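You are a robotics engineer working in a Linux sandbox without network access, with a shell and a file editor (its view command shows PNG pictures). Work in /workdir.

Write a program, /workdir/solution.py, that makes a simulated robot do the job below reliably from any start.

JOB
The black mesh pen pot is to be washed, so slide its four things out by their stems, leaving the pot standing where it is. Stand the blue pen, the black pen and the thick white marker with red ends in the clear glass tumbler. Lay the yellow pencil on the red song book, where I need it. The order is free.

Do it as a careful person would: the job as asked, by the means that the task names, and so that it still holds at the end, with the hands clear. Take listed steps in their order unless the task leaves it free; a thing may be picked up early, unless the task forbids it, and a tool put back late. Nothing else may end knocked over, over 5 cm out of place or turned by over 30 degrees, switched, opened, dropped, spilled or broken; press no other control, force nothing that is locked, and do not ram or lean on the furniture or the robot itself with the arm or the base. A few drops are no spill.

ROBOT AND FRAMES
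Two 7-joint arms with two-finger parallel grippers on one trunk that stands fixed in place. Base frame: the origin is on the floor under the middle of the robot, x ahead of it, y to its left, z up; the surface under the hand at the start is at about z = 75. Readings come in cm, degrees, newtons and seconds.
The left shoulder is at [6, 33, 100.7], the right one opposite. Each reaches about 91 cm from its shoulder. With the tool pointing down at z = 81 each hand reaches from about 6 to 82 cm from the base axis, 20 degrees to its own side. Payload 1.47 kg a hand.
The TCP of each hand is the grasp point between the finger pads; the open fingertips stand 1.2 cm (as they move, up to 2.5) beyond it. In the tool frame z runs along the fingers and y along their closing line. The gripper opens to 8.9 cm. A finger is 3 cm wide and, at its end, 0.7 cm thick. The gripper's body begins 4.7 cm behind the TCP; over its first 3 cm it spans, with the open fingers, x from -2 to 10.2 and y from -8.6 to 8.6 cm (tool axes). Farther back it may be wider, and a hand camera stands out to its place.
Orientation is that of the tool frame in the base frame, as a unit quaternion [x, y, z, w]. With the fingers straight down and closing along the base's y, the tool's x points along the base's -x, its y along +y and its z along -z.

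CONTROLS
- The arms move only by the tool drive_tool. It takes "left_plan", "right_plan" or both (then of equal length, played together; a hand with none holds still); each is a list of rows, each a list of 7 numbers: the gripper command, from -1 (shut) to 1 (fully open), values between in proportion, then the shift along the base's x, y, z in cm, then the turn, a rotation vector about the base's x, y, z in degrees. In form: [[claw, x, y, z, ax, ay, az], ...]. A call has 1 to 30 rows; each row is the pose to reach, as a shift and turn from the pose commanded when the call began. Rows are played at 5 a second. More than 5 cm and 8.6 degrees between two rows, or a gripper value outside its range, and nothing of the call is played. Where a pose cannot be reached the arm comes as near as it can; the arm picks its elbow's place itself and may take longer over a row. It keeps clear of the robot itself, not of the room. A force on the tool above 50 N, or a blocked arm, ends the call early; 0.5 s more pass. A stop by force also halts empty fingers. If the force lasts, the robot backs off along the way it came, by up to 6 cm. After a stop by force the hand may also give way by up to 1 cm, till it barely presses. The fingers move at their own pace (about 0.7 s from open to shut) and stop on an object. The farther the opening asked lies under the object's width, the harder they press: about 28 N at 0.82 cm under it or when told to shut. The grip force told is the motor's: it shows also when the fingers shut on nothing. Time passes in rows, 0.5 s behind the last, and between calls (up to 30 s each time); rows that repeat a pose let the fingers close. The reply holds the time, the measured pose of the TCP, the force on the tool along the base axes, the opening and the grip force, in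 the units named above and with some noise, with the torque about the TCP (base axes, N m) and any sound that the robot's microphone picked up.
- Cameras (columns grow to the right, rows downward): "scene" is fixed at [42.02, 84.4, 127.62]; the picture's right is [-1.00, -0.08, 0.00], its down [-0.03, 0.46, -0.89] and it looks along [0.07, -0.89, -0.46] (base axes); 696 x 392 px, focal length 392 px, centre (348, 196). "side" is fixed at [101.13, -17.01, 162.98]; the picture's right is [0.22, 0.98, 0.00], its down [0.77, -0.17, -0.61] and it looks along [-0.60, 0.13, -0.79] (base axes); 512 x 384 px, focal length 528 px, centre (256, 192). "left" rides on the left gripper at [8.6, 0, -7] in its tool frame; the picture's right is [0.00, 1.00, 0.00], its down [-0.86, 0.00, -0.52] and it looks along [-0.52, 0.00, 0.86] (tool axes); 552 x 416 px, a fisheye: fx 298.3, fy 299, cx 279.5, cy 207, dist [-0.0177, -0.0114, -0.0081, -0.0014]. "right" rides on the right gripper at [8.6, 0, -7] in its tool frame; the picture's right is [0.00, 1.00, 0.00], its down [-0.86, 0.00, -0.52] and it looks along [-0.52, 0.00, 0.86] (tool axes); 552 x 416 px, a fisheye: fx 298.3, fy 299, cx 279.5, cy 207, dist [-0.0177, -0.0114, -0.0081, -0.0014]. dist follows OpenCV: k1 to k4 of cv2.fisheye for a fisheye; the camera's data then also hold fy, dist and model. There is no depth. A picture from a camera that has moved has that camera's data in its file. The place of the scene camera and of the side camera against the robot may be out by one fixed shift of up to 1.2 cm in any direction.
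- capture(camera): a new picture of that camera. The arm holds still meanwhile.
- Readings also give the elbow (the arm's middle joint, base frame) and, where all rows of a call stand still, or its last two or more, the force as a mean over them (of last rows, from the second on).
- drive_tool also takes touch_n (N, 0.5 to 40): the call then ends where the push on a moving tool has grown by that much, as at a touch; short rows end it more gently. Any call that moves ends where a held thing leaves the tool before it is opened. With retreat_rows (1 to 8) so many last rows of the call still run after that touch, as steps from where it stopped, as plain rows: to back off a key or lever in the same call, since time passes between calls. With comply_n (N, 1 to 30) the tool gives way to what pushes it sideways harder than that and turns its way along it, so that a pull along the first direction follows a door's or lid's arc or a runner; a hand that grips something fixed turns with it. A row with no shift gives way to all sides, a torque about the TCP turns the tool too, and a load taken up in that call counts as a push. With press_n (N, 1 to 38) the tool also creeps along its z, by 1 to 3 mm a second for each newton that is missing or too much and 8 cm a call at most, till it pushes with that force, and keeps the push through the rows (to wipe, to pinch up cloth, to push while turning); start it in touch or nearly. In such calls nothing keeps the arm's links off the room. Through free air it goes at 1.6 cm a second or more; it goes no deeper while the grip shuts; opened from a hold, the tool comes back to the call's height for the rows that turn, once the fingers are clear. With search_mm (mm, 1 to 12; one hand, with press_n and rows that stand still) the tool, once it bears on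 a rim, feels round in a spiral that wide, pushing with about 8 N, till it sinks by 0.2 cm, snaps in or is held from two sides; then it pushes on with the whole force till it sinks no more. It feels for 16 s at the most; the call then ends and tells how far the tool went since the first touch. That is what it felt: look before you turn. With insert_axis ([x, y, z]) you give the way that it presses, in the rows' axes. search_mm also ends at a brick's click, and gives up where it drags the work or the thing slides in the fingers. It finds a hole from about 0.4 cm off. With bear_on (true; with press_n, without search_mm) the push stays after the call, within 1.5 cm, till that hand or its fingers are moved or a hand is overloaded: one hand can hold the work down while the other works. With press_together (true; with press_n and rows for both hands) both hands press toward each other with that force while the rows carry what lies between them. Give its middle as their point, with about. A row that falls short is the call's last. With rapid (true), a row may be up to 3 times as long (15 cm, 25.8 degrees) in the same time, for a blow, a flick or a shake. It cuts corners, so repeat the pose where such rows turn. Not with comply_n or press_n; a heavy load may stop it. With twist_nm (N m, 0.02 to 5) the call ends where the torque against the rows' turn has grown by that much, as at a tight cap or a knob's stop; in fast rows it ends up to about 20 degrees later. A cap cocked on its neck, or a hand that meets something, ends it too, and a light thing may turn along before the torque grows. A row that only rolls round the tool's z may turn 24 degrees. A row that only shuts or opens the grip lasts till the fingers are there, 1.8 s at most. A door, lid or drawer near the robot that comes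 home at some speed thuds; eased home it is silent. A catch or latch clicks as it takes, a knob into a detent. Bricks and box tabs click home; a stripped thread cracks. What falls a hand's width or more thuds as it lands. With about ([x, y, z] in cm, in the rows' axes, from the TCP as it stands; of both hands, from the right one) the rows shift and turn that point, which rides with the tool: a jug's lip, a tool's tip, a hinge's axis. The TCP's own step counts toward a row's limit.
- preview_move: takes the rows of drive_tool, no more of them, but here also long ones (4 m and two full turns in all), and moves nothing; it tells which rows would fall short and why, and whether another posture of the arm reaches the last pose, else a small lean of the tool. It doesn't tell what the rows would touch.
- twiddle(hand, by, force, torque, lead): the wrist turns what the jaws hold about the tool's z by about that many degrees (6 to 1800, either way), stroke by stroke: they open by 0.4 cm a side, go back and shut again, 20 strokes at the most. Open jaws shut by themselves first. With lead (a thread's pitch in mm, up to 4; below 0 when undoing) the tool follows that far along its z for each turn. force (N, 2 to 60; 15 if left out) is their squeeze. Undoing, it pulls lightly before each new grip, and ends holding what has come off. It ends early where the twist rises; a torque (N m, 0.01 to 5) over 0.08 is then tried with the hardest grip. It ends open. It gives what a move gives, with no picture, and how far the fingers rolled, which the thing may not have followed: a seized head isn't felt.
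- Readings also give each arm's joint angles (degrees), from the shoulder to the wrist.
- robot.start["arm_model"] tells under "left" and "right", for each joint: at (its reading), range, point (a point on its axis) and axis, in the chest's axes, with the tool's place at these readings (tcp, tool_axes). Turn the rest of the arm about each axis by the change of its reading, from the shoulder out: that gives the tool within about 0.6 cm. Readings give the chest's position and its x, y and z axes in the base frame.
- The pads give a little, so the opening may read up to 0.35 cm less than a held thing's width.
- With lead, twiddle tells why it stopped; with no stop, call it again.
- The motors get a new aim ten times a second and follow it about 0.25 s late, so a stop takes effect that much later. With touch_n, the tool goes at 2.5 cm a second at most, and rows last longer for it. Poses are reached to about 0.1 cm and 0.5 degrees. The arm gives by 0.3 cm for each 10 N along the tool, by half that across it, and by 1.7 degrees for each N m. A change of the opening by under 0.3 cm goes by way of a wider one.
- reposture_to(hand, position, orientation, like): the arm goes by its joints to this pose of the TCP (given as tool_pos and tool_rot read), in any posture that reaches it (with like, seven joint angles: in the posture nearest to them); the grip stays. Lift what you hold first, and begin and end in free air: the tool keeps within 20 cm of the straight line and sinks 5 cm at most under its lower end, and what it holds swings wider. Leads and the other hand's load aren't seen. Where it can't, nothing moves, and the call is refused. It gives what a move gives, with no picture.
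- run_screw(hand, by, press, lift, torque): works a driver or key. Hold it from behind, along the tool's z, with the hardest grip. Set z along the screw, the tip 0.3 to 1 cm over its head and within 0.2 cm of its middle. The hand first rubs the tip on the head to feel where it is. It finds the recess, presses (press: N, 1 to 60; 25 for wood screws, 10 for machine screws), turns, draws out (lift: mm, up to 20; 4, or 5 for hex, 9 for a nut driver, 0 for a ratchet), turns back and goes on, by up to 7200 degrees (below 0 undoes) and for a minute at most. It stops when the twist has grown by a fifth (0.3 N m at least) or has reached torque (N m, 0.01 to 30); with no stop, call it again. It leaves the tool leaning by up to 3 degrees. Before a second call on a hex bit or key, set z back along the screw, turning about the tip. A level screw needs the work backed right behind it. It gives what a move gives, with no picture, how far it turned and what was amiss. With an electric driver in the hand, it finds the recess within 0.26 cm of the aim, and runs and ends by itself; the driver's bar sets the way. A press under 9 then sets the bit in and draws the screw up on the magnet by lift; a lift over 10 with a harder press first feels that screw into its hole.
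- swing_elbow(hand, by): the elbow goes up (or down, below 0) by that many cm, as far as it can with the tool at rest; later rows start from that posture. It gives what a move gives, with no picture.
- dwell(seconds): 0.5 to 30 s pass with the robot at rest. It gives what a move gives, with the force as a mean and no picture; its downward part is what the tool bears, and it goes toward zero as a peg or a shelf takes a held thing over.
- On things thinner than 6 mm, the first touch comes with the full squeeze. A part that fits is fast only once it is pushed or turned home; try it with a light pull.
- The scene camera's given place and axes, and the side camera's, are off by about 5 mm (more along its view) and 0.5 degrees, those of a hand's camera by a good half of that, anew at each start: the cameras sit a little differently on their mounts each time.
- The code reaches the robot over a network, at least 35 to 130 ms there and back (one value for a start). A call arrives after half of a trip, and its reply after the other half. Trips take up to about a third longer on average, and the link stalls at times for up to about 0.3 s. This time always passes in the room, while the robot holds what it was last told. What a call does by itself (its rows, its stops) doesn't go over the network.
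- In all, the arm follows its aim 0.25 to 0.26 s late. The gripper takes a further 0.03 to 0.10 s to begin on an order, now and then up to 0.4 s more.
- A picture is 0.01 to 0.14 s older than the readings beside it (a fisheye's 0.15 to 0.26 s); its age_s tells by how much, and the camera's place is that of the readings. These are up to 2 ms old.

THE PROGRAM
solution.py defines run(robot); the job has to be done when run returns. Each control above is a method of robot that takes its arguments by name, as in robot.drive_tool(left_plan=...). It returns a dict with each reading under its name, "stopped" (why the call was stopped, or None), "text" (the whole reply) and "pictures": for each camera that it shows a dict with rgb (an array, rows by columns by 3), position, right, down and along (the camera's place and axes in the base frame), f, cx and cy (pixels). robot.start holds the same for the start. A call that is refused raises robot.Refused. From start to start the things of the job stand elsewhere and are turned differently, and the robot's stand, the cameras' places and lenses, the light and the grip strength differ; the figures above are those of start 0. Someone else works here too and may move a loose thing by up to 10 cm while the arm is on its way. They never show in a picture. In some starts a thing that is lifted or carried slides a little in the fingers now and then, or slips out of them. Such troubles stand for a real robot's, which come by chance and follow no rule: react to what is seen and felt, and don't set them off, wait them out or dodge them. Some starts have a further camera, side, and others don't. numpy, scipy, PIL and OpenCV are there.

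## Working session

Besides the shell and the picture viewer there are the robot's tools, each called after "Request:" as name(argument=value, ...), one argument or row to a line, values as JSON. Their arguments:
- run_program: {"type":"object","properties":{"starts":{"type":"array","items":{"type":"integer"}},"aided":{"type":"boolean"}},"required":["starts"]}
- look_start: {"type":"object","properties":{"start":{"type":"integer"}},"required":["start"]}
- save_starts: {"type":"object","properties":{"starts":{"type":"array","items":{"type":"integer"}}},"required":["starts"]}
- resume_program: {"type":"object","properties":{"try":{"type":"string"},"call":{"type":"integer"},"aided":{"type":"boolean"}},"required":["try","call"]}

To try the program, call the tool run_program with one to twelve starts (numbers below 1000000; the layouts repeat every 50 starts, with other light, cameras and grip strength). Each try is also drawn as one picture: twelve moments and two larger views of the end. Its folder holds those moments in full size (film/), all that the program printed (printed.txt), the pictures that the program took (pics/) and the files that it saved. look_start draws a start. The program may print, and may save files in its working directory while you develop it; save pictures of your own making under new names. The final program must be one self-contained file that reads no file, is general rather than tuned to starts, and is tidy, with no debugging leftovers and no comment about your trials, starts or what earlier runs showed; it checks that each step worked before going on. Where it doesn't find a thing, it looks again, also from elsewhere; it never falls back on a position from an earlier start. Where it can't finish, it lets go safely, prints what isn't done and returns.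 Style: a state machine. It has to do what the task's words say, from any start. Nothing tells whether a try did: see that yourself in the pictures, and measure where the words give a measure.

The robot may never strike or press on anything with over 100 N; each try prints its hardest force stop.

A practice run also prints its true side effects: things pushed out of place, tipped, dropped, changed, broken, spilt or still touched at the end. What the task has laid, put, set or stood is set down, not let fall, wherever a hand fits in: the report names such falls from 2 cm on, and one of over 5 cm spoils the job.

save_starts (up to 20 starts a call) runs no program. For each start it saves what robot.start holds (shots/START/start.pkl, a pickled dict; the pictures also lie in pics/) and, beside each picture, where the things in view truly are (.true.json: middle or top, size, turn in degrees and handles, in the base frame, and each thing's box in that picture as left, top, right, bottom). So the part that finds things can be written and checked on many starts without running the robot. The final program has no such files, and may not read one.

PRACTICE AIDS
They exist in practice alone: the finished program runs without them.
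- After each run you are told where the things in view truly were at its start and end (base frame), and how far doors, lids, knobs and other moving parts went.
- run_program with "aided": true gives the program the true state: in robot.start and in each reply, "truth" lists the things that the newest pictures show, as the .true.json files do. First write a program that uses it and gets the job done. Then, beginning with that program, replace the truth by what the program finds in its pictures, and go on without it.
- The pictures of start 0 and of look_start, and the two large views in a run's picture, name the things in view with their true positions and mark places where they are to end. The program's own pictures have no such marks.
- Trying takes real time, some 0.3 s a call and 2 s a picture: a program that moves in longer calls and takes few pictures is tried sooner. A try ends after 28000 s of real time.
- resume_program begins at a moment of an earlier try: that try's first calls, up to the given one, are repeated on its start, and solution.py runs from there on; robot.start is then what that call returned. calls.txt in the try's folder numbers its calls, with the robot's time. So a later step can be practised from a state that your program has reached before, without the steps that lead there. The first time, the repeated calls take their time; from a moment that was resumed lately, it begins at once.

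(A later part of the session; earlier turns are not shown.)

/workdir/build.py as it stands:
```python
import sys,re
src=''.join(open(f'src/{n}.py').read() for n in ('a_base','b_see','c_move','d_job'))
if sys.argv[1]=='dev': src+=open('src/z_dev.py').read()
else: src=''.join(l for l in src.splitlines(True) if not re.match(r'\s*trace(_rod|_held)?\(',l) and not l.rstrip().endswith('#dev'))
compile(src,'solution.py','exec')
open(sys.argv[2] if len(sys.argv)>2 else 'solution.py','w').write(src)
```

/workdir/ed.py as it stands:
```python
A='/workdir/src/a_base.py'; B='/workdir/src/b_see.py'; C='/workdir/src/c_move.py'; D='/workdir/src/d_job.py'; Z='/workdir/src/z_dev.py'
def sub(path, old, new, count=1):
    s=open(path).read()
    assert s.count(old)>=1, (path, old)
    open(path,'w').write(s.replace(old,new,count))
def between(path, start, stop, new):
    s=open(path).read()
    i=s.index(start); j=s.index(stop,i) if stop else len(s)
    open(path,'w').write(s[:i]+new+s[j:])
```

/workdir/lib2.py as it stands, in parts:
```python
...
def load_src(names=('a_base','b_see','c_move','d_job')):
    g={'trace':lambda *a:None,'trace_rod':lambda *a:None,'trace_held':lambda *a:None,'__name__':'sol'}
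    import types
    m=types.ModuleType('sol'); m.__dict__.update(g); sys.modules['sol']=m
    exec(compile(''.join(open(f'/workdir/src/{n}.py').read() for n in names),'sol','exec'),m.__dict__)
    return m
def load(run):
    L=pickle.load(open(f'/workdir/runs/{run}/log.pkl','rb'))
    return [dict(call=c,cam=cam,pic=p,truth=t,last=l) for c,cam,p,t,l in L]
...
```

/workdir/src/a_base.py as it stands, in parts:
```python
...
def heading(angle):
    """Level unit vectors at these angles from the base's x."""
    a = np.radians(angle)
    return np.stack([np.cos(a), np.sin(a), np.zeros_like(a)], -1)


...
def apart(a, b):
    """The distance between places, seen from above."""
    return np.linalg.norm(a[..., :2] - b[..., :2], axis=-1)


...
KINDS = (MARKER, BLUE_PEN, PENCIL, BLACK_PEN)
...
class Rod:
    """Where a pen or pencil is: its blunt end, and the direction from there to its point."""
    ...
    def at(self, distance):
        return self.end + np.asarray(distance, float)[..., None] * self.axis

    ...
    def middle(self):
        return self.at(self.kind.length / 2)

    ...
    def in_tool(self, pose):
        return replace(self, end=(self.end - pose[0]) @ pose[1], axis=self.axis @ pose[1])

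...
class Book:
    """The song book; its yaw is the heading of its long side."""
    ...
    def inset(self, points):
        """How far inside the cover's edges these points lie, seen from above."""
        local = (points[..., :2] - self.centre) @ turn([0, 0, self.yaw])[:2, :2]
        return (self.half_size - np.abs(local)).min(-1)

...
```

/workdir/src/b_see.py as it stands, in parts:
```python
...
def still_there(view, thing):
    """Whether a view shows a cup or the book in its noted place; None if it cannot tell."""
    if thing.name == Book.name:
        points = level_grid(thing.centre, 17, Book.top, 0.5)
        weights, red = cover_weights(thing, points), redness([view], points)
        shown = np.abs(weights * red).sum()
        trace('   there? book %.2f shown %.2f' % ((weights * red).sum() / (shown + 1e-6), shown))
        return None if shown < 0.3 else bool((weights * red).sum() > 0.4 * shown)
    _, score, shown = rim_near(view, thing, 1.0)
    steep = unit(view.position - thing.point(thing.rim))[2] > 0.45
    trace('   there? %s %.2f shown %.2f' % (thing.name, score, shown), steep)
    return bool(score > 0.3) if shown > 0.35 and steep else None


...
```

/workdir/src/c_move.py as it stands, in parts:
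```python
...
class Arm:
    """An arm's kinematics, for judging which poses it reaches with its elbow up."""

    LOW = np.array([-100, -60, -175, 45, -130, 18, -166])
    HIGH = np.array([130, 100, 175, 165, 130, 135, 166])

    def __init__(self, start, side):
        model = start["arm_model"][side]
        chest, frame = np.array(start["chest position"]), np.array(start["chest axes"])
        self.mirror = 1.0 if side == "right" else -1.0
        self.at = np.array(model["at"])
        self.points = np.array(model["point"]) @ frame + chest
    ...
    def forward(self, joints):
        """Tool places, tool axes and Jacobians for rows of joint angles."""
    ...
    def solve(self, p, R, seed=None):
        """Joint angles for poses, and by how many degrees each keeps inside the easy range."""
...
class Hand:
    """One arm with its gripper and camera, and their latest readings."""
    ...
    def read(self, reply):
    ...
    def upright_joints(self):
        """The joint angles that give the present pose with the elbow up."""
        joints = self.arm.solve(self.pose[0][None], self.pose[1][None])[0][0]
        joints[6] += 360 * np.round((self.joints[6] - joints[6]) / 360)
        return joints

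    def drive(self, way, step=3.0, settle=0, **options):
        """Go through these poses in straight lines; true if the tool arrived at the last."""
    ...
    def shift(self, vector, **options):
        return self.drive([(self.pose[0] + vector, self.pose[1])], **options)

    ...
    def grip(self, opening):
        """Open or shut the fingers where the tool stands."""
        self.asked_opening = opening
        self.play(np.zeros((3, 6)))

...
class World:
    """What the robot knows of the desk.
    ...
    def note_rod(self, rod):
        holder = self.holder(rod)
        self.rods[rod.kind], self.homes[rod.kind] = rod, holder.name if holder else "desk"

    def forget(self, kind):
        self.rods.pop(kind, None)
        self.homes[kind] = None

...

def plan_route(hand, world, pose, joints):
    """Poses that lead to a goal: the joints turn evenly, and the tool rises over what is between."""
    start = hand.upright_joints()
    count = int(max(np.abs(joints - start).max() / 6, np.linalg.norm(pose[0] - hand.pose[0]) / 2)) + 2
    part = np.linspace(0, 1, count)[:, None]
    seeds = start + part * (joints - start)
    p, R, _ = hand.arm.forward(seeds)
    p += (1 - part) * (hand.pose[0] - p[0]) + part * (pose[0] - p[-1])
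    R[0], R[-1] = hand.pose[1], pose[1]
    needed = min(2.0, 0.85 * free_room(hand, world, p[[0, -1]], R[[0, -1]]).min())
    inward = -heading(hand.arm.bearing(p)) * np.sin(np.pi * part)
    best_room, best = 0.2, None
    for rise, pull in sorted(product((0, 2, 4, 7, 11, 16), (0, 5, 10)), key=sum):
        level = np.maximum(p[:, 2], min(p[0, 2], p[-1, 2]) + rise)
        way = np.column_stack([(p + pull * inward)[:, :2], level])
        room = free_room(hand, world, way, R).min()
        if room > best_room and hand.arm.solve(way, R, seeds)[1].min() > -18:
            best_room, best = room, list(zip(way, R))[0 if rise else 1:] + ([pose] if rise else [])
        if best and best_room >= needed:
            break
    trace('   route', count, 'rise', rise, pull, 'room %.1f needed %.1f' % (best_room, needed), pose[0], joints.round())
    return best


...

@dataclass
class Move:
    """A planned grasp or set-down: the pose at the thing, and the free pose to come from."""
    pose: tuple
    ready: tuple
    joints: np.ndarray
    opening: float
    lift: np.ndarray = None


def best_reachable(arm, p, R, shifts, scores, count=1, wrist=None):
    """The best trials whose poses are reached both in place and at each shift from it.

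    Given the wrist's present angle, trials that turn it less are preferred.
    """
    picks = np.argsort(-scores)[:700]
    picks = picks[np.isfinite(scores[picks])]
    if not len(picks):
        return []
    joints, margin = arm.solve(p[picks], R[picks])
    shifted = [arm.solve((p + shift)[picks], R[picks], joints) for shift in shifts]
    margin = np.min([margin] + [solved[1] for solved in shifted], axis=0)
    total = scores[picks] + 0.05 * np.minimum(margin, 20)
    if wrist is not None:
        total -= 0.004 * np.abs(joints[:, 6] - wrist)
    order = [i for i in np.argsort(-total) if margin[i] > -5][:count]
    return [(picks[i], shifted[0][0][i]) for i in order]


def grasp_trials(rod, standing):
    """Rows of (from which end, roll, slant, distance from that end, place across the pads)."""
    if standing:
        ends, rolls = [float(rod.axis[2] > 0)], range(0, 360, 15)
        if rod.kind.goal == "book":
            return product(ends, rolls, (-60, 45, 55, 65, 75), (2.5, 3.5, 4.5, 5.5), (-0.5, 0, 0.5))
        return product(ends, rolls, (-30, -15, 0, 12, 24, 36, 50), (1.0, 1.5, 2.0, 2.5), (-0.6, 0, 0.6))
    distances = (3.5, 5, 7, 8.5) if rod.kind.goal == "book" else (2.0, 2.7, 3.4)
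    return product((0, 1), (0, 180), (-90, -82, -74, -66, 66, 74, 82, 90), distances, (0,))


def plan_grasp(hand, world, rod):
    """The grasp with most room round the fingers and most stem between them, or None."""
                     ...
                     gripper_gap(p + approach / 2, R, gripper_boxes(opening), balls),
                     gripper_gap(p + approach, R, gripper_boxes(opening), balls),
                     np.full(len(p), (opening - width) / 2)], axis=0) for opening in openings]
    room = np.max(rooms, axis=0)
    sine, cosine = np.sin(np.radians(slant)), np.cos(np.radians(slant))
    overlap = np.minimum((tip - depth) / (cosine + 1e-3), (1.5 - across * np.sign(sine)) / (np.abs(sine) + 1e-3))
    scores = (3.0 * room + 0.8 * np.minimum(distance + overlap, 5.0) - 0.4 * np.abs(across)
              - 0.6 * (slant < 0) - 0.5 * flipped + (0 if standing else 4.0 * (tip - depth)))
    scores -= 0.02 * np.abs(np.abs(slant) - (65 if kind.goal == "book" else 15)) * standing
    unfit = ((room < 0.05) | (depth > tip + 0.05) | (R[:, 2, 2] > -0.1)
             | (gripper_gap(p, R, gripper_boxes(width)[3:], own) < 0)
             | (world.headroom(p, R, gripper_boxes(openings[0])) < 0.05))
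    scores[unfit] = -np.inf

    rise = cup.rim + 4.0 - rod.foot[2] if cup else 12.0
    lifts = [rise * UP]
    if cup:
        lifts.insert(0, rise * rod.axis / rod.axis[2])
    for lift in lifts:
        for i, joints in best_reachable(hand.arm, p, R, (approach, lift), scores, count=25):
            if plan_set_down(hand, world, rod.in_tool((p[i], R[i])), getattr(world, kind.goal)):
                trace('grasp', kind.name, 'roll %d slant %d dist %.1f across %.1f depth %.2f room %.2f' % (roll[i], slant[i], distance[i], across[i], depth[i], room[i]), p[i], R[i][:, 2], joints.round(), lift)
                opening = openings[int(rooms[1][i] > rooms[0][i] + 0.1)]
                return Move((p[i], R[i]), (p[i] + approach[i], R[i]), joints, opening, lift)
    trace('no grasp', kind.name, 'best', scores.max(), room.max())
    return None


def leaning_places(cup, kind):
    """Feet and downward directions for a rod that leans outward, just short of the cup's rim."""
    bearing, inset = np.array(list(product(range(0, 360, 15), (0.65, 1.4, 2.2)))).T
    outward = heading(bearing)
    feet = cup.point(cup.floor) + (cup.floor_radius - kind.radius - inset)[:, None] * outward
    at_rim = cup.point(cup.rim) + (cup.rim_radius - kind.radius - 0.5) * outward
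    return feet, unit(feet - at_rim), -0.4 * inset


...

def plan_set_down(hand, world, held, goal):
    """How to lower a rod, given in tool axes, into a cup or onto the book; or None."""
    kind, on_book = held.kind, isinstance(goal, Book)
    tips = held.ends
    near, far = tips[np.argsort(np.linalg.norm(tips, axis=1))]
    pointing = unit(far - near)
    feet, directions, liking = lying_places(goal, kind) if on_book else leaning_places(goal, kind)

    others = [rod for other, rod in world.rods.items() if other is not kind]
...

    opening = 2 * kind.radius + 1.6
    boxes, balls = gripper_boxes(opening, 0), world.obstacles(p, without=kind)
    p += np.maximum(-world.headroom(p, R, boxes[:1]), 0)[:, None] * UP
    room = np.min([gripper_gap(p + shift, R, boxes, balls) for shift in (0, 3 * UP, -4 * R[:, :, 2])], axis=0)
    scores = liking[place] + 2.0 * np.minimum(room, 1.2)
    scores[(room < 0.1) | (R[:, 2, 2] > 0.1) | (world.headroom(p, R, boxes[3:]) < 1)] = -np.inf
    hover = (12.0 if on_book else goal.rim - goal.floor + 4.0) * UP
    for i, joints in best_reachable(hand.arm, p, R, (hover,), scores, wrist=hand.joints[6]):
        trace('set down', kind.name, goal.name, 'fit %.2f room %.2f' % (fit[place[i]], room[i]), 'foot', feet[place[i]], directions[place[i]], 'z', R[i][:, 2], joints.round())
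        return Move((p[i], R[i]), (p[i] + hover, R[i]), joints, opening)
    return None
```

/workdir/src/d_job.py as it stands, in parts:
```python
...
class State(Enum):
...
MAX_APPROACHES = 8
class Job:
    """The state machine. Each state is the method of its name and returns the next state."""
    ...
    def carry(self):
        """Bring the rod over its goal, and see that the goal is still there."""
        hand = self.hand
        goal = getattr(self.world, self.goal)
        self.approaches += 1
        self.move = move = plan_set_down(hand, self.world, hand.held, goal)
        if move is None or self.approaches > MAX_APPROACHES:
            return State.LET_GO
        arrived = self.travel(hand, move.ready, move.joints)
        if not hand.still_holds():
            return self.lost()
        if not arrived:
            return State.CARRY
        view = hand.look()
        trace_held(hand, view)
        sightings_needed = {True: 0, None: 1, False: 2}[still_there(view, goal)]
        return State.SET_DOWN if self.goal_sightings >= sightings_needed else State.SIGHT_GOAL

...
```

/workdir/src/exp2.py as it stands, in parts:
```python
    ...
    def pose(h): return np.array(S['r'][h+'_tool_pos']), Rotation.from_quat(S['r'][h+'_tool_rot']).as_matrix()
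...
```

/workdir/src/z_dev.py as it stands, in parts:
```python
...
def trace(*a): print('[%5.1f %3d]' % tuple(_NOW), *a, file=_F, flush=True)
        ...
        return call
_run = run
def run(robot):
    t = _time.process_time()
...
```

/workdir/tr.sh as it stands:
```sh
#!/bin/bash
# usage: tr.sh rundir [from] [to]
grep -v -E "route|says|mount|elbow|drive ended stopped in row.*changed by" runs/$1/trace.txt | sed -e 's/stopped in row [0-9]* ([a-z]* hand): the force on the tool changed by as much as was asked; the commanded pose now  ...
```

```bash
cd /workdir && python3 - <<'EOF'
from ed import *
sub(B,"return bool(score > 0.3) if shown","return bool(score > 0.27) if shown")
sub(C,"LOW = np.array([-100, -60, -175, 45, -130, 18, -166])","LOW = np.array([-100, -60, -175, 22, -130, 18, -166])")
between(C,'def plan_route(','    needed = min(','''def plan_route(hand, world, pose, joints):
    """Poses that lead straight to a goal, turning as the joints would and rising over what is between."""
    start = hand.upright_joints()
    count = int(max(np.abs(joints - start).max() / 6, np.linalg.norm(pose[0] - hand.pose[0]) / 2)) + 2
    part = np.linspace(0, 1, count)[:, None]
    seeds = start + part * (joints - start)
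    p, R = hand.pose[0] + part * (pose[0] - hand.pose[0]), hand.arm.forward(seeds)[1]
    R[0], R[-1] = hand.pose[1], pose[1]
''')
between(C,'@dataclass\nclass Move:','def grasp_trials(','''@dataclass
class Move:
    """A planned grasp or set-down: the pose at the thing, and the free pose to come from."""
    pose: tuple
    ready: tuple
    joints: np.ndarray
    opening: float
    score: float
    lift: np.ndarray = None


def best_reachable(arm, p, R, shifts, scores, count=1, coming_from=None):
    """The best trials whose poses are reached both in place and at each shift from it.

    Gives their indices, their scores, and their joint angles at each shift. Given joint angles
    to come from, trials that are quickly reached from there are preferred.
    """
    picks = np.argsort(-scores)[:1500]
    picks = picks[np.isfinite(scores[picks])]
    if not len(picks):
        return []
    joints, margin = arm.solve(p[picks], R[picks])
    shifted, margins = zip(*(arm.solve((p + shift)[picks], R[picks], joints) for shift in shifts))
    margin = np.min([margin, *margins], axis=0)
    total = scores[picks] + 0.05 * np.minimum(margin, 20)
    if coming_from is not None:
        total -= 0.012 * np.linalg.norm(joints - coming_from, axis=1)
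    order = [i for i in np.argsort(-total) if margin[i] > -5][:count]
    return [(picks[i], total[i], *(angles[i] for angles in shifted)) for i in order]


''')
sub(C,"    return product((0, 1), (0, 180), (-90, -82, -74, -66, 66, 74, 82, 90), distances, (0,))",
"    slants = [sign * slant for sign in (-1, 1) for slant in (58, 66, 74, 82, 90)]\n    return product((0, 1), (0, 180), slants, distances, (-1.1, 0, 1.1))")
sub(C,'''    scores -= 0.02 * np.abs(np.abs(slant) - (65 if kind.goal == "book" else 15)) * standing
''','''    best_slant = 90 if not standing else 65 if kind.goal == "book" else 15
    scores -= 0.02 * np.abs(np.abs(slant) - best_slant)
''')
between(C,'''    for lift in lifts:
        for i, joints in''','def leaning_places(','''    for lift in lifts:
        moves = []
        for i, score, joints, lifted in best_reachable(hand.arm, p, R, (approach, lift), scores, count=24):
            then = plan_set_down(hand.arm, lifted, world, rod.in_tool((p[i], R[i])), getattr(world, kind.goal))
            if then:
                opening = openings[int(rooms[1][i] > rooms[0][i] + 0.1)]
                ready = p[i] + approach[i], R[i]
                moves.append(Move((p[i], R[i]), ready, joints, opening, score + 0.7 * then.score, lift))
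                moves[-1].text = ('grasp', kind.name, hand.side, 'roll %d slant %d dist %.1f across %.1f depth %.2f room %.2f' % (roll[i], slant[i], distance[i], across[i], depth[i], room[i]), p[i], R[i][:, 2], joints.round(), '->', then.joints.round())  #dev
        if moves:
            trace(*max(moves, key=lambda move: move.score).text)
            return max(moves, key=lambda move: move.score)
    trace('no grasp', kind.name, hand.side, 'best', scores.max(), room.max())
    return None


''')
sub(C,"def plan_set_down(hand, world, held, goal):","def plan_set_down(arm, coming_from, world, held, goal):")
between(C,"    for i, joints in best_reachable(hand.arm, p, R, (hover,)",None,'''    for i, score, joints in best_reachable(arm, p, R, (hover,), scores, coming_from=coming_from):
        move = Move((p[i], R[i]), (p[i] + hover, R[i]), joints, opening, score)
        move.text = ('set down', kind.name, goal.name, 'fit %.2f room %.2f' % (fit[place[i]], room[i]), 'foot', feet[place[i]], directions[place[i]], 'z', R[i][:, 2], joints.round())  #dev
        return move
    return None

''')
sub(D,'''plan_set_down(hand, self.world, hand.held, goal)
        if move is None or self.approaches > MAX_APPROACHES:
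            return State.LET_GO
''','''plan_set_down(hand.arm, hand.upright_joints(), self.world, hand.held, goal)
        if move is None or self.approaches > MAX_APPROACHES:
            return State.LET_GO
        trace(*move.text)
''')
EOF
cat > t_lying.py <<'EOF'
from lib2 import *
import time
from dataclasses import replace
S=load_src()
class R:
    def __init__(s,n): s.start=pickle.load(open(f'shots/{n}/start.pkl','rb')); s.start.setdefault('stopped',None)
rb=R(0); hands=[S.Hand(rb,'left'),S.Hand(rb,'right')]
rng=np.random.default_rng(int(sys.argv[1])); ok=0; n=0
for trial in range(int(sys.argv[2])):
    w=S.World(); px=rng.choice([55,60,65]); py=rng.choice([-5,0,5])
    w.pot=replace(S.POT,centre=np.array([px,py],float))
    while True:
        c=np.array([px+rng.uniform(-15,3),py+rng.uniform(-42,-12)])
        if S.apart(c,w.pot.centre)>13: break
    w.tumbler=replace(S.TUMBLER,centre=c); w.book=S.Book(np.array([px+rng.uniform(-15,-8),py+rng.uniform(22,42)]),rng.uniform(0,180))
    kind=S.KINDS[trial%4]; goal=getattr(w,kind.goal)
    while True:
        mid=w.pot.centre+rng.uniform(0,1)*(goal.centre-w.pot.centre)+rng.normal(size=2)*8
        ax=S.heading(rng.uniform(0,360)); rod=S.Rod(kind,np.array([*mid,75+kind.radius])-ax*kind.length/2,ax)
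        pts=rod.at(np.linspace(0,kind.length,20))
        if min(S.apart(pts,w.pot.centre).min()-3.9,S.apart(pts,w.tumbler.centre).min()-3.0)<kind.radius or mid[0]<px-23: continue
        ins=w.book.inset(pts)
        if ins.max()>-0.5:
            if (ins>0).mean()<0.7: continue
            rod.end[2]+=1.4
        break
    w.note_rod(rod); t=time.process_time()
    mv=None
    for h in (hands if kind.goal=='book' else hands[::-1]):
        mv=S.plan_grasp(h,w,rod)
        if mv: break
    n+=1; route=None
    if mv:
        h.pose=(mv.pose[0]+mv.lift,mv.pose[1]); h.joints=mv.joints; h.held=rod.in_tool(mv.pose); h.opening=h.asked_opening=1; w.forget(kind)
        sd=S.plan_set_down(h.arm,h.upright_joints(),w,h.held,goal)
        route=sd and S.plan_route(h,w,sd.ready,sd.joints); ok+=bool(route)
    if not route or len(sys.argv)>3:
        print(trial,kind.name,'mid',rod.middle[:2].round(),'ax',ax[:2],'pot',w.pot.centre,'tum',w.tumbler.centre.round(),'%.1fs'%(time.process_time()-t),'NO GRASP' if not mv else ' '.join(map(str,mv.text[2:4]+mv.text[6:]))+(' NO ROUTE' if not route else ''))
print(ok,n)
EOF
time python3 t_lying.py 0 12 v; time python3 t_lying.py 1 100
```

```text
0 marker mid [ 66. -30.] ax [ 0.92 -0.4 ] pot [65.  0.] tum [ 55. -41.] 2.2s right roll 180 slant 90 dist 2.0 across 0.0 depth 1.75 room 1.00 [  5.  26.   0. 105.   0.  49.  28.] -> [-37.  32.   0.  96.  60. 113.  37.]
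1 blue pen mid [40. -6.] ax [-0.88  0.47] pot [55.  5.] tum [ 40. -11.] 5.0s right roll 0 slant -90 dist 2.7 across 0.0 depth 2.11 room 0.98 [  45.    2.    0.  138.    0.   40. -108.] -> [   0.   18.    0.  117.   63.  106. -133.]
2 pencil mid [42. 26.] ax [-0.59 -0.81] pot [60. -5.] tum [ 47. -27.] 0.3s left roll 180 slant 66 dist 3.5 across 0.0 depth 1.50 room 1.00 [ 35. -10.   0. 153. -37.  43. 118.] -> [ 22.  -4.   0. 133. -27.  55. 107.]
3 black pen mid [60. -7.] ax [-0.63  0.78] pot [65.  5.] tum [ 57. -33.] 3.0s right roll 180 slant 90 dist 2.7 across 0.0 depth 2.11 room 1.00 [  22.   35.    0.   90.    0.   55. -107.] -> [ 26.  35.   0.  91. -68. 107. -56.]
4 marker mid [79.  9.] ax [ 0.5  -0.87] pot [65.  0.] tum [ 56. -24.] 4.2s left roll 180 slant 82 dist 2.0 across 0.0 depth 1.96 room 1.00 [ 14.  57.   0.  53.   6.  64. -49.] -> [ 65.  58.   0.  48. -76.  76. -79.]
5 blue pen mid [ 61. -12.] ax [0.95 0.32] pot [60.  5.] tum [ 49. -11.] 4.7s right roll 180 slant 90 dist 2.7 across -1.1 depth 2.11 room 0.87 [ 22.  25.   0. 107.   0.  49.   3.] -> [  0.  28.   0. 101.  63. 106.  44.]
6 pencil mid [68. 11.] ax [0.79 0.62] pot [60.  0.] tum [ 49. -39.] 0.3s left roll 180 slant 90 dist 7.0 across 0.0 depth 2.22 room 1.00 [21. 44.  0. 75.  0. 61. 59.] -> [  7.  -2.   0. 129.   2.  52. 127.]
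7 black pen mid [ 50. -23.] ax [-0.97  0.25] pot [60.  0.] tum [ 62. -29.] 3.9s right roll 180 slant 90 dist 2.7 across 0.0 depth 2.11 room 0.98 [  10.   15.    0.  121.    0.   44. -155.] -> [ 29.  24.   0. 108. -85.  85. -54.]
8 marker mid [66. -9.] ax [-0.13 -0.99] pot [65.  5.] tum [ 59. -21.] 3.5s right roll 180 slant 90 dist 2.0 across 0.0 depth 1.75 room 0.99 [ 18.  37.   0.  87.   0.  56. -64.] -> [ 38.  38.   0.  86. -71. 105. -58.]
9 blue pen mid [74.  0.] ax [ 0.44 -0.9 ] pot [65.  5.] tum [ 67. -37.] 0.3s NO GRASP
10 pencil mid [41.  6.] ax [-0.11 -0.99] pot [55.  0.] tum [ 44. -18.] 0.3s left roll 180 slant 90 dist 8.5 across 0.0 depth 2.22 room 1.00 [ 37.   6.   0. 134.   0.  40. -59.] -> [  9.  -7.   0. 134.  -3.  54. -72.]
11 black pen mid [35. -8.] ax [0.91 0.41] pot [55.  0.] tum [ 41. -20.] 3.8s right roll 180 slant 90 dist 2.7 across 0.0 depth 2.11 room 1.00 [ 43. -10.   0. 152.   0.  38.  19.] -> [ 60.   1.   0. 139. -62. 103. -28.]
11 12
34 pencil mid [ 74. -12.] ax [ 1.   -0.05] pot [65. -5.] tum [ 63. -40.] 0.4s NO GRASP
57 blue pen mid [61. -9.] ax [-0.58 -0.82] pot [60.  0.] tum [ 53. -15.] 0.2s NO GRASP
98 100
real	0m32.013s
user	0m30.899s
sys	0m1.299s

real	4m24.608s
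user	4m13.780s
sys	0m9.139s
```

```bash
cd /workdir && python3 - <<'EOF'
from ed import *
sub(C,"scores, count=24)","scores, count=14)")
sub(Z,"_run = run\n",'''_DROP = set(DROP_KINDS)
_travel = Job.travel
def _dropping(self, hand, pose, joints):
    if hand.held is not None and hand.held.kind.name in _DROP:
        _DROP.discard(hand.held.kind.name)
        way = plan_route(hand, self.world, pose, joints)
        part = np.random.default_rng(int(abs(pose[0][1]) * 1000)).uniform(0.25, 0.8)
        hand.drive(way[:int(len(way) * part) + 1], step=2.2)
        trace('REHEARSED DROP', hand.pose[0]); print('(rehearsed drop)')
        hand.grip(3.0); hand.grip(0.0)
        return False
    return _travel(self, hand, pose, joints)
Job.travel = _dropping
_run = run
''')
sub('/workdir/build.py',"src+=open('src/z_dev.py').read()","src+=open('src/z_dev.py').read().replace('DROP_KINDS',repr(__import__('os').environ.get('DROP','').split(',')))")
EOF
DROP="marker,blue pen,black pen" python3 build.py dev
```

```text
(no output)
```

Request:
run_program(
  starts=[7],
  aided=true,
)

```text
start 7: the program ran to its end; ended at 956 s after 434 calls; force stops 0; side effects: none; picture: runs/009_start7/film.png
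truly, at the start (base frame, cm): pencil middle [62.8, -1.6, 83.9], turned 151.0 degrees; song book middle [51.4, 27.6, 75.7], turned 93.0 degrees; pen middle [59.9, -2.8, 82.5], turned 92.0 degrees; tumbler middle [59.7, -34.7, 79.6], turned -46.0 degrees; marker pen middle [60.2, 1.7, 82.1], turned 17.0 degrees; pen middle [62.5, 1.3, 82.5], turned -154.0 degrees
truly, at the end (base frame, cm): pencil middle [51.5, 27.5, 76.8], turned -136.0 degrees; song book middle [51.4, 27.6, 75.7], turned 93.0 degrees; pen middle [60.6, -35.8, 81.9], turned 177.0 degrees; tumbler middle [59.5, -34.8, 79.6], turned -43.0 degrees; marker pen middle [60.7, -34.5, 82.2], turned 176.0 degrees; pen middle [59.0, -37.6, 83.2], turned 76.0 degrees
truly, parts that move: highest b key turns from 0 (shut) to 3 (open) degrees: -0 at the start, -0 to -0 on the way, -0 at the end; highest a key turns from 0 (shut) to 3 (open) degrees: -0 at the start, -0 to -0 on the way, -0 at the end; top c key turns from 0 (shut) to 3 (open) degrees: -0 at the start, -0 to -0 on the way, -0 at the end; highest g key turns from 0 (shut) to 3 (open) degrees: -0 at the start, -0 to -0 on the way, -0 at the end; highest a sharp key turns from 0 (shut) to 3 (open) degrees: -0 at the start, -0 to -0 on the way, -0 at the end; highest f key turns from 0 (shut) to 3 (open) degrees: -0 at the start, -0 to -0 on the way, -0 at the end; highest g sharp key turns from 0 (shut) to 3 (open) degrees: -0 at the start, -0 to -0 on the way, -0 at the end; highest e key turns from 0 (shut) to 3 (open) degrees: -0 at the start, -0 to -0 on the way, -0 at the end
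(rehearsed drop)
The marker slipped out of the fingers.
The marker slipped out of the fingers.
(rehearsed drop)
The blue pen slipped out of the fingers.
(rehearsed drop)
The black pen slipped out of the fingers.
The black pen slipped out of the fingers.
Done: the three pens stand in the tumbler and the pencil lies on the book.
```

```bash
cd /workdir; ./tr.sh 009_start7 | grep -v -E "there\?|## (CHOOSE|LOCATE|DRAW|GRASP|RELEASE|VERIFY|SET_DOWN|CARRY)|rod in pot|cup pot" | sed -e 's/true z//' -e 's/the commanded pose is now the measured one//' -e 's/  */ /g' | cut -c1-200;  grep -h says runs/009_start7/trace.txt | grep -v "changed by" | cut -c1-100
```

```text
[ 0.0 0] ## SURVEY None
[ 7.2 4] TRUE song book None -> [51.4, 27.6, 75.7] 93.0
[ 7.2 4] TRUE tumbler None -> [59.7, -34.7, 79.6] -46.0
[ 7.2 4] TRUE pen pot None -> [60.0, 0.0, 79.9] -90.0
[ 23.4 14] cup tumbler 4 [ 59.88 -35. ] score 0.42 floor 0.01 wood 1.00 second 0.28
[ 23.4 14] book 4 Book(centre=array([51.5, 27.5]), yaw=4) score 0.62
[ 41.1 23] book 4 Book(centre=array([51.5, 27.5]), yaw=4) score 0.76
[ 74.7 38] cup tumbler 6 [ 59.88 -35. ] score 0.43 floor 0.03 wood 1.00 second 0.22
[ 96.8 50] grasp marker right roll 60 slant 12 dist 1.0 across -0.6 depth 1.00 room 0.69 [59.34 1.42 88.69] [ 0.22 -0.01 -0.97] [ 36. 23. 0. 93. -10. 54. -130.] -> [ 4. 18. 0. 86
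[103.7 53] ready score 0.64
[109.0 55] shut 1.69 [0.22 0.12 0.05]
[112.1 56] set down marker tumbler fit 29.02 room 2.12 foot [ 60.9 -34.42 76. ] [-0.16 -0.04 -0.99] z [-0.01 -0.19 -0.98] [ 4. 19. 0. 86. -11. 77. -129.]
[116.3 57] REHEARSED DROP [ 61.79 -27.75 105.51]
[119.2 59] ## SEARCH marker
[139.4 71] cup tumbler 6 [ 59.64 -34.72] score 0.60 floor 0.00 wood 0.96 second 0.22
[139.4 71] rod in tumbler marker score -0.10 mid [ 61.12 -29.24 82.23] axis [ 0.01 0.01 -1. ] ERR [-0.08 -0.44 0.53] [75.0, 88.5] yaw -4.0 tilt 90
[155.8 80] rod lying 4 marker score 0.30 mid [ 61.29 -28.91 85.45] axis [ 0.01 -0.01 1. ] ERR [ 0.09 -0.11 3.75] [75.0, 88.5] yaw -4.0 tilt 90
[155.8 80] grasp marker right roll 105 slant 12 dist 2.5 across 0.0 depth 1.00 room 1.00 [ 61.16 -29.07 90.67] [ 0.16 0.12 -0.98] [ 1. 7. 0. 111. 9. 52. 142.] -> [ -0. 15. 0. 93. 2. 
[171.5 84] ready score 0.48
[176.8 86] shut 1.68 [-0.11 0.02 -0.1 ]
[179.6 87] set down marker tumbler fit 27.47 room 0.99 foot [ 60.64 -33.89 76. ] [-0.12 -0.12 -0.99] z [ 0.03 0.03 -1. ] [ -0. 15. 0. 93. 2. 70. 134.]
[181.0 89] held slide 1.1 score 0.42 at0 0.39 w 1.68 marker score 0.30 mid [ 61.47 -33.13 95. ] axis [0.11 0.12 0.99] ERR [0.37 0.37 3.7 ] [84.4, 98.2] yaw -126.0 tilt 83
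[185.5 90] set TOUCH [0.07 0.08 3.96] w 1.68
[187.4 91] ## SIGHT_GOAL marker
[198.8 96] cup tumbler 2 [ 59.81 -34.85] score 0.36 floor 0.34 wood 0.76 second 0.21
[198.8 96] set down marker tumbler fit 30.78 room 0.99 foot [ 60.64 -35.69 76. ] [-0.12 0.12 -0.99] z [ 0.03 -0.03 -1. ] [ -3. 15. 0. 93. -2. 70. -138.]
[200.5 98] held slide 0.7 score 0.39 at0 0.37 w 1.68 marker score 0.30 mid [ 61.44 -36.47 94.78] axis [ 0.12 -0.12 0.99] ERR [ 0.44 -0.47 3.68] [84.2, 98.0] yaw 140.0 tilt 82
[205.0 99] set TOUCH [0. 0.14 3.92] w 1.68
[207.0 100] ## SIGHT_GOAL marker
[211.8 103] drive ended stopped in row 12 (right hand): the held thing left the tool; [ 61. -32.03 101.75] goal [ 60.97 -31.96 101.66] [-35.3 12.2 35.
[211.8 103] ## SEARCH marker
[233.9 116] cup tumbler 6 [ 59.81 -34.85] score 0.63 floor 0.02 wood 0.94 second 0.22
[233.9 116] rod in tumbler marker score 0.15 mid [ 68.35 -38.44 76.2 ] axis [ 0.65 -0.76 0. ] ERR [ 1.85 -2.74 0.3 ] [74.7, 77.0] yaw 128.0 tilt 18
[250.3 125] rod lying 4 marker score 0.59 mid [ 66.04 -35.28 75.97] axis [-0.62 0.79 0.01] ERR [-0.46 0.42 0.07] [74.7, 77.0] yaw 128.0 tilt 18
[250.3 125] grasp marker right roll 0 slant -90 dist 2.0 across 0.0 depth 1.74 room 1.00 [ 68.99 -39.03 77.64] [-0.01 0.01 -1. ] [-6. 40. 0. 82. 1. 59. 46.] -> [ 23. 38. 0. 87. -70. 105. 122.
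[263.2 129] ready score 0.46
[268.2 131] shut 1.69 [0.1 0.09 0.14]
[270.9 132] set down marker tumbler fit 30.67 room 1.29 foot [ 60.62 -35.58 76. ] [-0.12 0.12 -0.99] z [-0.01 -0.99 -0.11] [ 24. 38. 0. 87. -70. 105. 122.]
[275.8 134] held slide -1.5 score 0.30 at0 0.14 w 1.69 marker score 0.59 mid [ 61.41 -36.17 94.88] axis [-0.11 0.11 -0.99] ERR [-0.19 0.13 -0.52] [88.6, 102.3] yaw 142.0 tilt 87
[275.8 134] ## SIGHT_GOAL marker
[287.2 139] cup tumbler 2 [ 59.79 -34.87] score 0.53 floor 0.04 wood 0.87 second 0.21
[287.2 139] set down marker tumbler fit 26.70 room 1.33 foot [ 59.48 -33.73 76. ] [ 0.04 -0.16 -0.99] z [ 0. 0.99 -0.16] [ -27. 34. 0. 92. 66. 106. -133.]
[292.4 141] held slide -1.4 score 0.23 at0 0.09 w 1.69 marker score 0.59 mid [ 59.21 -32.67 94.88] axis [ 0.05 -0.16 -0.99] ERR [ 0.11 -0.17 -0.62] [88.6, 102.3] yaw -71.0 tilt 83
[300.7 143] set TOUCH [-0.06 0.05 -0.24] w 1.69
[328.2 159] cup tumbler 6 [ 59.79 -34.62] score 0.59 floor 0.03 wood 0.94 second 0.23
[328.2 159] rod in tumbler marker score 0.44 mid [ 58.91 -32.42 82.79] axis [ 0.08 -0.16 -0.98] ERR [ 0.11 -0.22 -0.11] [76.1, 89.8] yaw -66.0 tilt 82
[351.3 171] grasp blue pen right roll 270 slant 0 dist 2.5 across 0.0 depth 1.00 room 0.91 [60.03 -3.34 88.29] [ 0. 0.11 -0.99] [26. 27. 0. 86. 7. 64. 24.] -> [-3. 29. 0. 70. 2. 91. 26.]
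[363.9 175] ready score 0.13
[369.5 177] shut 1.01 [ 0.04 -0.02 -0.1 ]
[372.5 178] set down blue pen tumbler fit 1.08 room 1.51 foot [ 61.26 -35.04 76. ] [-0.16 0.04 -0.99] z [-0.16 0.04 -0.99] [-3. 29. 0. 70. 2. 90. 26.]
[375.7 179] REHEARSED DROP [ 62.4 -25.92 104.53]
[378.6 181] ## SEARCH blue pen
[397.6 190] rod lying 4 blue pen score 0.45 mid [ 70.17 -29.27 75.64] axis [-0.9 0.44 0.02] ERR [-0.63 0.23 0.04] [74.8, 76.4] yaw 154.0 tilt 54
[397.6 190] grasp blue pen right roll 0 slant -90 dist 2.7 across 0.0 depth 2.08 room 1.00 [ 74.17 -31.21 77.63] [-0.02 0.01 -1. ] [ 1. 53. 0. 60. 1. 69. 27.] -> [ -30. 50. 0. 73. 75. 1
[407.7 194] ready score 0.14
[412.9 196] shut 1.0 [-0.09 -0.07 0.02]
[415.7 197] set down blue pen tumbler fit 1.08 room 1.29 foot [ 61.26 -35.04 76. ] [-0.16 0.04 -0.99] z [0. 1. 0.04] [ -30. 50. 0. 73. 75. 116. -117.]
[422.2 199] held slide -1.1 score 0.00 at0 0.00 w 1.00 blue pen score 0.45 mid [ 62.49 -35.42 95.28] axis [-0.15 0.04 -0.99] ERR [-0.01 -0.02 -0.62] [88.8, 103.0] yaw 154.0 tilt 100
[422.2 199] ## SIGHT_GOAL blue pen
[430.7 203] cup tumbler 2 [ 59.76 -34.76] score 0.54 floor 0.08 wood 0.91 second 0.21
[430.7 203] set down blue pen tumbler fit 1.08 room 1.29 foot [ 61.26 -35.16 76. ] [-0.16 0.04 -0.99] z [ 0.26 0.97 -0. ] [ -31. 36. 0. 95. 79. 102. -123.]
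[435.2 205] held slide -1.1 score 0.00 at0 0.00 w 1.00 blue pen score 0.45 mid [ 62.33 -35.59 95.11] axis [-0.16 0.05 -0.99] ERR [-0.07 0.01 -0.69] [88.6, 102.9] yaw 154.0 tilt 98
[443.4 207] set TOUCH [-0.06 -0.08 -0.42] w 1.0
[472.7 224] cup tumbler 6 [ 59.76 -34.64] score 0.55 floor 0.03 wood 0.92 second 0.22
[472.7 224] rod in tumbler marker score 0.45 mid [ 58.92 -32.39 82.89] axis [ 0.08 -0.16 -0.98] ERR [ 0.12 -0.19 -0.01] [76.1, 89.8] yaw -66.0 tilt 82
[472.7 224] rod in tumbler blue pen score 0.46 mid [ 62.4 -35.65 83.03] axis [-0.16 0.1 -0.98] ERR [-0. 0.15 -0.17] [76.1, 90.3] yaw 148.0 tilt 100
[510.2 239] grasp pencil left roll 105 slant 65 dist 2.5 across -0.5 depth 1.50 room 1.00 [62.29 -3.08 90.11] [ 0.59 0.67 -0.45] [ 56. 54. 0. 60. -60. 91. -71.] -> [ -5. 22. 0. 96. 14.
[524.2 242] ready score 0.55
[529.2 244] shut 0.77 [-0.01 0.01 0.13]
[532.4 245] set down pencil book fit 25.21 room 1.74 foot [45.32 21.53 76.78] [-0.72 -0.69 -0.04] z [-0.28 -0.27 -0.92] [ -5. 23. 0. 95. 14. 80. -146.]
[539.7 248] held slide -1.2 score 0.52 at0 0.52 w 0.77 pencil score 0.37 mid [51.56 27.34 89.35] axis [-0.72 -0.7 -0.04] ERR [-0.04 -0.06 0.05] [88.5, 90.2] yaw -136.0 tilt 143
[547.5 250] set TOUCH [-0.07 -0.09 -0.02] w 0.77
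[567.6 263] book 4 Book(centre=array([51.5, 27.5]), yaw=4) score 0.77
[567.6 263] rod lying 4 pencil score 0.53 mid [51.2 27.26 76.79] axis [-0.72 -0.69 -0. ] ERR [-0.3 -0.24 -0.01] [76.2, 77.3] yaw -136.0 tilt 144
[602.7 277] grasp black pen right roll 210 slant 12 dist 2.0 across 0.0 depth 1.00 room 0.93 [62.66 1.58 88.48] [ 0.12 -0.06 -0.99] [ 34. 37. 0. 70. -7. 69. -143.] -> [ -5. 6. 0. 
[619.4 281] ready score 0.29
[624.6 283] shut 0.98 [-0.11 0.07 0.02]
[627.7 284] set down black pen tumbler fit 1.26 room 1.30 foot [ 59.35 -36.16 76. ] [ 0.04 0.16 -0.99] z [ 0.1 -0.04 -0.99] [ -5. 6. 0. 104. -2. 65. -108.]
[632.2 285] REHEARSED DROP [ 59.48 -30.22 105.29]
[635.1 287] ## SEARCH black pen
[655.3 299] cup tumbler 6 [ 59.75 -34.79] score 0.55 floor 0.01 wood 0.89 second 0.23
[655.3 299] rod in tumbler marker score 0.43 mid [ 57.91 -35.59 82.7 ] axis [ 0.22 0.3 -0.93] ERR [0.21 0.11 0. ] [76.0, 89.3] yaw 54.0 tilt 113
[655.3 299] rod in tumbler blue pen score 0.39 mid [ 62.37 -35.65 83.06] axis [-0.16 0.1 -0.98] ERR [-0.03 0.15 -0.14] [76.1, 90.3] yaw 148.0 tilt 100
[655.3 299] rod in tumbler black pen score -0.26 mid [ 59.99 -26.33 75.8 ] axis [-0.53 0.85 0. ] ERR [-4.01 4.97 0.4 ] [74.6, 76.2] yaw 131.0 tilt 54
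[673.3 308] rod lying 4 black pen score 0.34 mid [ 63.87 -31.31 75.5 ] axis [ 0.66 -0.75 -0. ] ERR [-0.13 -0.01 0.1 ] [74.6, 76.2] yaw 131.0 tilt 54
[673.3 308] grasp black pen right roll 0 slant -82 dist 2.0 across -1.1 depth 2.47 room 0.85 [ 59.56 -26.4 77.8 ] [ 0.09 -0.1 -0.99] [ 10. 19. 0. 116. -10. 41. -114.] -> [ -35. 34. 0
[678.6 310] ready score 0.51
[683.8 312] shut 0.0 [0.01 0.08 0.33]
[703.9 323] rod lying 4 black pen score 0.23 mid [ 62.83 -31.8 75.5 ] axis [-0.66 0.75 -0. ] ERR [-0.17 0.4 -0.1 ] [75.0, 76.2] yaw 130.0 tilt 90
[703.9 323] grasp black pen right roll 0 slant -82 dist 2.0 across -1.1 depth 2.47 room 1.00 [ 58.53 -26.88 77.8 ] [ 0.09 -0.1 -0.99] [ 9. 17. 0. 119. -11. 40. -114.] -> [ -35. 34. 0
[717.9 327] ready score 0.46
[723.0 329] shut 0.01 [0.04 0.07 0.28]
[743.0 340] rod lying 4 black pen score 0.26 mid [ 62.65 -31.91 75.51] axis [-0.63 0.77 -0. ] ERR [-0.25 0.39 -0.09] [74.9, 76.3] yaw 129.0 tilt 108
[743.0 340] grasp black pen right roll 0 slant -82 dist 2.0 across -1.1 depth 2.48 room 1.00 [ 58.51 -26.85 77.8 ] [ 0.09 -0.11 -0.99] [ 10. 17. 0. 119. -11. 40. -112.] -> [ -35. 34. 0
[757.4 344] ready score 0.57
[762.6 346] shut 0.0 [-0.29 0.16 0.2 ]
[782.3 357] rod lying 4 black pen score 0.33 mid [ 64.17 -31.49 75.5 ] axis [ 0.68 -0.73 0. ] ERR [ 0.07 -0.09 0.1 ] [74.6, 76.2] yaw 132.0 tilt 54
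[782.3 357] grasp black pen right roll 180 slant 66 dist 2.0 across -1.1 depth 2.27 room 0.75 [ 67.6 -35.16 78.02] [-0.28 0.3 -0.91] [ -9. 64. 0. 38. 14. 96. -143.] -> [-32. 42. 0. 
[798.5 361] ready score 0.55
[803.3 363] shut 1.2 [ 0.13 -0.1 -0. ]
[806.0 364] set down black pen tumbler fit 0.67 room 1.17 foot [ 60.13 -36.24 76. ] [-0.04 0.16 -0.99] z [-0.01 0.97 -0.26] [-32. 42. 0. 75. 60. 111. 56.]
[807.7 365] drive ended None [ 67.53 -35.23 95.84] goal [ 60.64 -40.69 99.91] [ -13.1 61.6 19.8 24.9 -0.3 111.8 -134. ]
[807.7 365] set down black pen tumbler fit 0.67 room 1.17 foot [ 60.13 -36.24 76. ] [-0.04 0.16 -0.99] z [-0.01 0.97 -0.26] [-32. 42. 0. 75. 60. 111. 56.]
[809.4 366] drive ended stopped in row 5 (right hand): the held thing left the tool; [ 64.01 -35.81 96.1 ] goal [ 60.64 -40.69 99.91] [ -20.9 45.7 1
[810.2 367] ## SEARCH black pen
[831.6 379] cup tumbler 6 [ 59.85 -34.75] score 0.55 floor 0.05 wood 0.88 second 0.23
[831.6 379] rod in tumbler marker score 0.50 mid [ 60.94 -34.21 82.32] axis [-0.54 0.04 -0.84] ERR [0.04 0.19 0.12] [75.9, 88.5] yaw 173.0 tilt 117
[831.6 379] rod in tumbler blue pen score 0.38 mid [ 60.92 -35.63 82.14] axis [-0.53 0.05 -0.85] ERR [0.22 0.07 0.24] [75.8, 88.1] yaw 174.0 tilt 108
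[831.6 379] rod in tumbler black pen score 0.01 mid [ 66.6 -32.35 75.8 ] axis [ 0.98 -0.2 0. ] ERR [ 2.5 -0.95 0.3 ] [75.0, 76.0] yaw 166.0 tilt 0
[849.0 388] rod lying 4 black pen score 0.33 mid [ 63.73 -31.45 75.5 ] axis [-0.97 0.23 -0. ] ERR [-0.37 -0.05 0. ] [75.0, 76.0] yaw 166.0 tilt 0
[849.0 388] grasp black pen right roll 180 slant 74 dist 2.7 across -1.1 depth 2.22 room 0.07 [ 67.58 -32.37 77.94] [-0.27 0.06 -0.96] [ -1. 57. 0. 50. 3. 89. -168.] -> [ 21. 24. 0. 
[855.8 391] ready score 0.49
[860.8 393] shut 1.01 [ 0.15 -0.03 0.08]
[863.6 394] set down black pen tumbler fit -0.17 room 0.47 foot [ 59.44 -36.26 76. ] [ 0.04 0.16 -0.99] z [ 0.02 -0.9 -0.43] [ 21. 23. 0. 98. -58. 92. -51.]
[868.5 396] held slide -1.1 score 0.22 at0 0.18 w 1.01 black pen score 0.33 mid [ 59.19 -37.64 95.13] axis [ 0.05 0.16 -0.99] ERR [-0.01 -0.24 -0.37] [88.3, 102.6] yaw 74.0 tilt 86
[868.5 396] ## SIGHT_GOAL black pen
[875.6 400] cup tumbler 2 [ 59.71 -35.01] score 0.43 floor 0.29 wood 0.78 second 0.20
[875.6 400] set down black pen tumbler fit -0.17 room 0.47 foot [ 59.31 -36.51 76. ] [ 0.04 0.16 -0.99] z [ 0.02 -0.9 -0.43] [ 21. 23. 0. 98. -58. 92. -51.]
[879.2 402] held slide -1.0 score 0.20 at0 0.16 w 1.01 black pen score 0.33 mid [ 58.98 -37.63 95.3 ] axis [ 0.05 0.16 -0.99] ERR [-0.02 -0.33 -0.3 ] [88.5, 102.8] yaw 72.0 tilt 86
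[887.2 404] set TOUCH [ 0.01 -0.06 -0.11] w 1.01
[913.4 420] cup tumbler 6 [ 59.71 -34.89] score 0.52 floor 0.10 wood 0.88 second 0.24
[913.4 420] rod in tumbler marker score 0.48 mid [ 60.67 -34.33 82.32] axis [-0.53 0.02 -0.85] ERR [-0.03 0.17 0.12] [75.9, 88.5] yaw 176.0 tilt 117
[913.4 420] rod in tumbler blue pen score 0.32 mid [ 60.71 -35.71 82.11] axis [-0.51 0.02 -0.86] ERR [0.11 0.09 0.21] [75.8, 88.1] yaw 177.0 tilt 109
[913.4 420] rod in tumbler black pen score 0.23 mid [ 59.01 -37.6 83.24] axis [ 0.04 0.17 -0.98] ERR [ 0.01 -0. 0.04] [76.1, 90.3] yaw 76.0 tilt 84
[913.4 420] ## REVIEW black pen
[943.4 431] book 4 Book(centre=array([51.5, 27.5]), yaw=4) score 0.77
[943.4 431] rod lying 4 pencil score 0.54 mid [50.91 27. 76.75] axis [0.72 0.69 0. ] ERR [-0.59 -0.5 -0.05] [76.2, 77.3] yaw -136.0 tilt 144
[943.4 431] ## FINISH black pen
[956.1 434] cpu 52.712842261999995
[117.7  58]    says ['heard: thud']
[211.8 103]    says ['heard: thud', 'stopped in row 12 (right hand): the held thing left the tool; t
[377.1 180]    says ['heard: thud']
[633.6 286]    says ['heard: thud']
[809.4 366]    says ['heard: thud', 'stopped in row 5 (right hand): the held thing left the tool; th
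```

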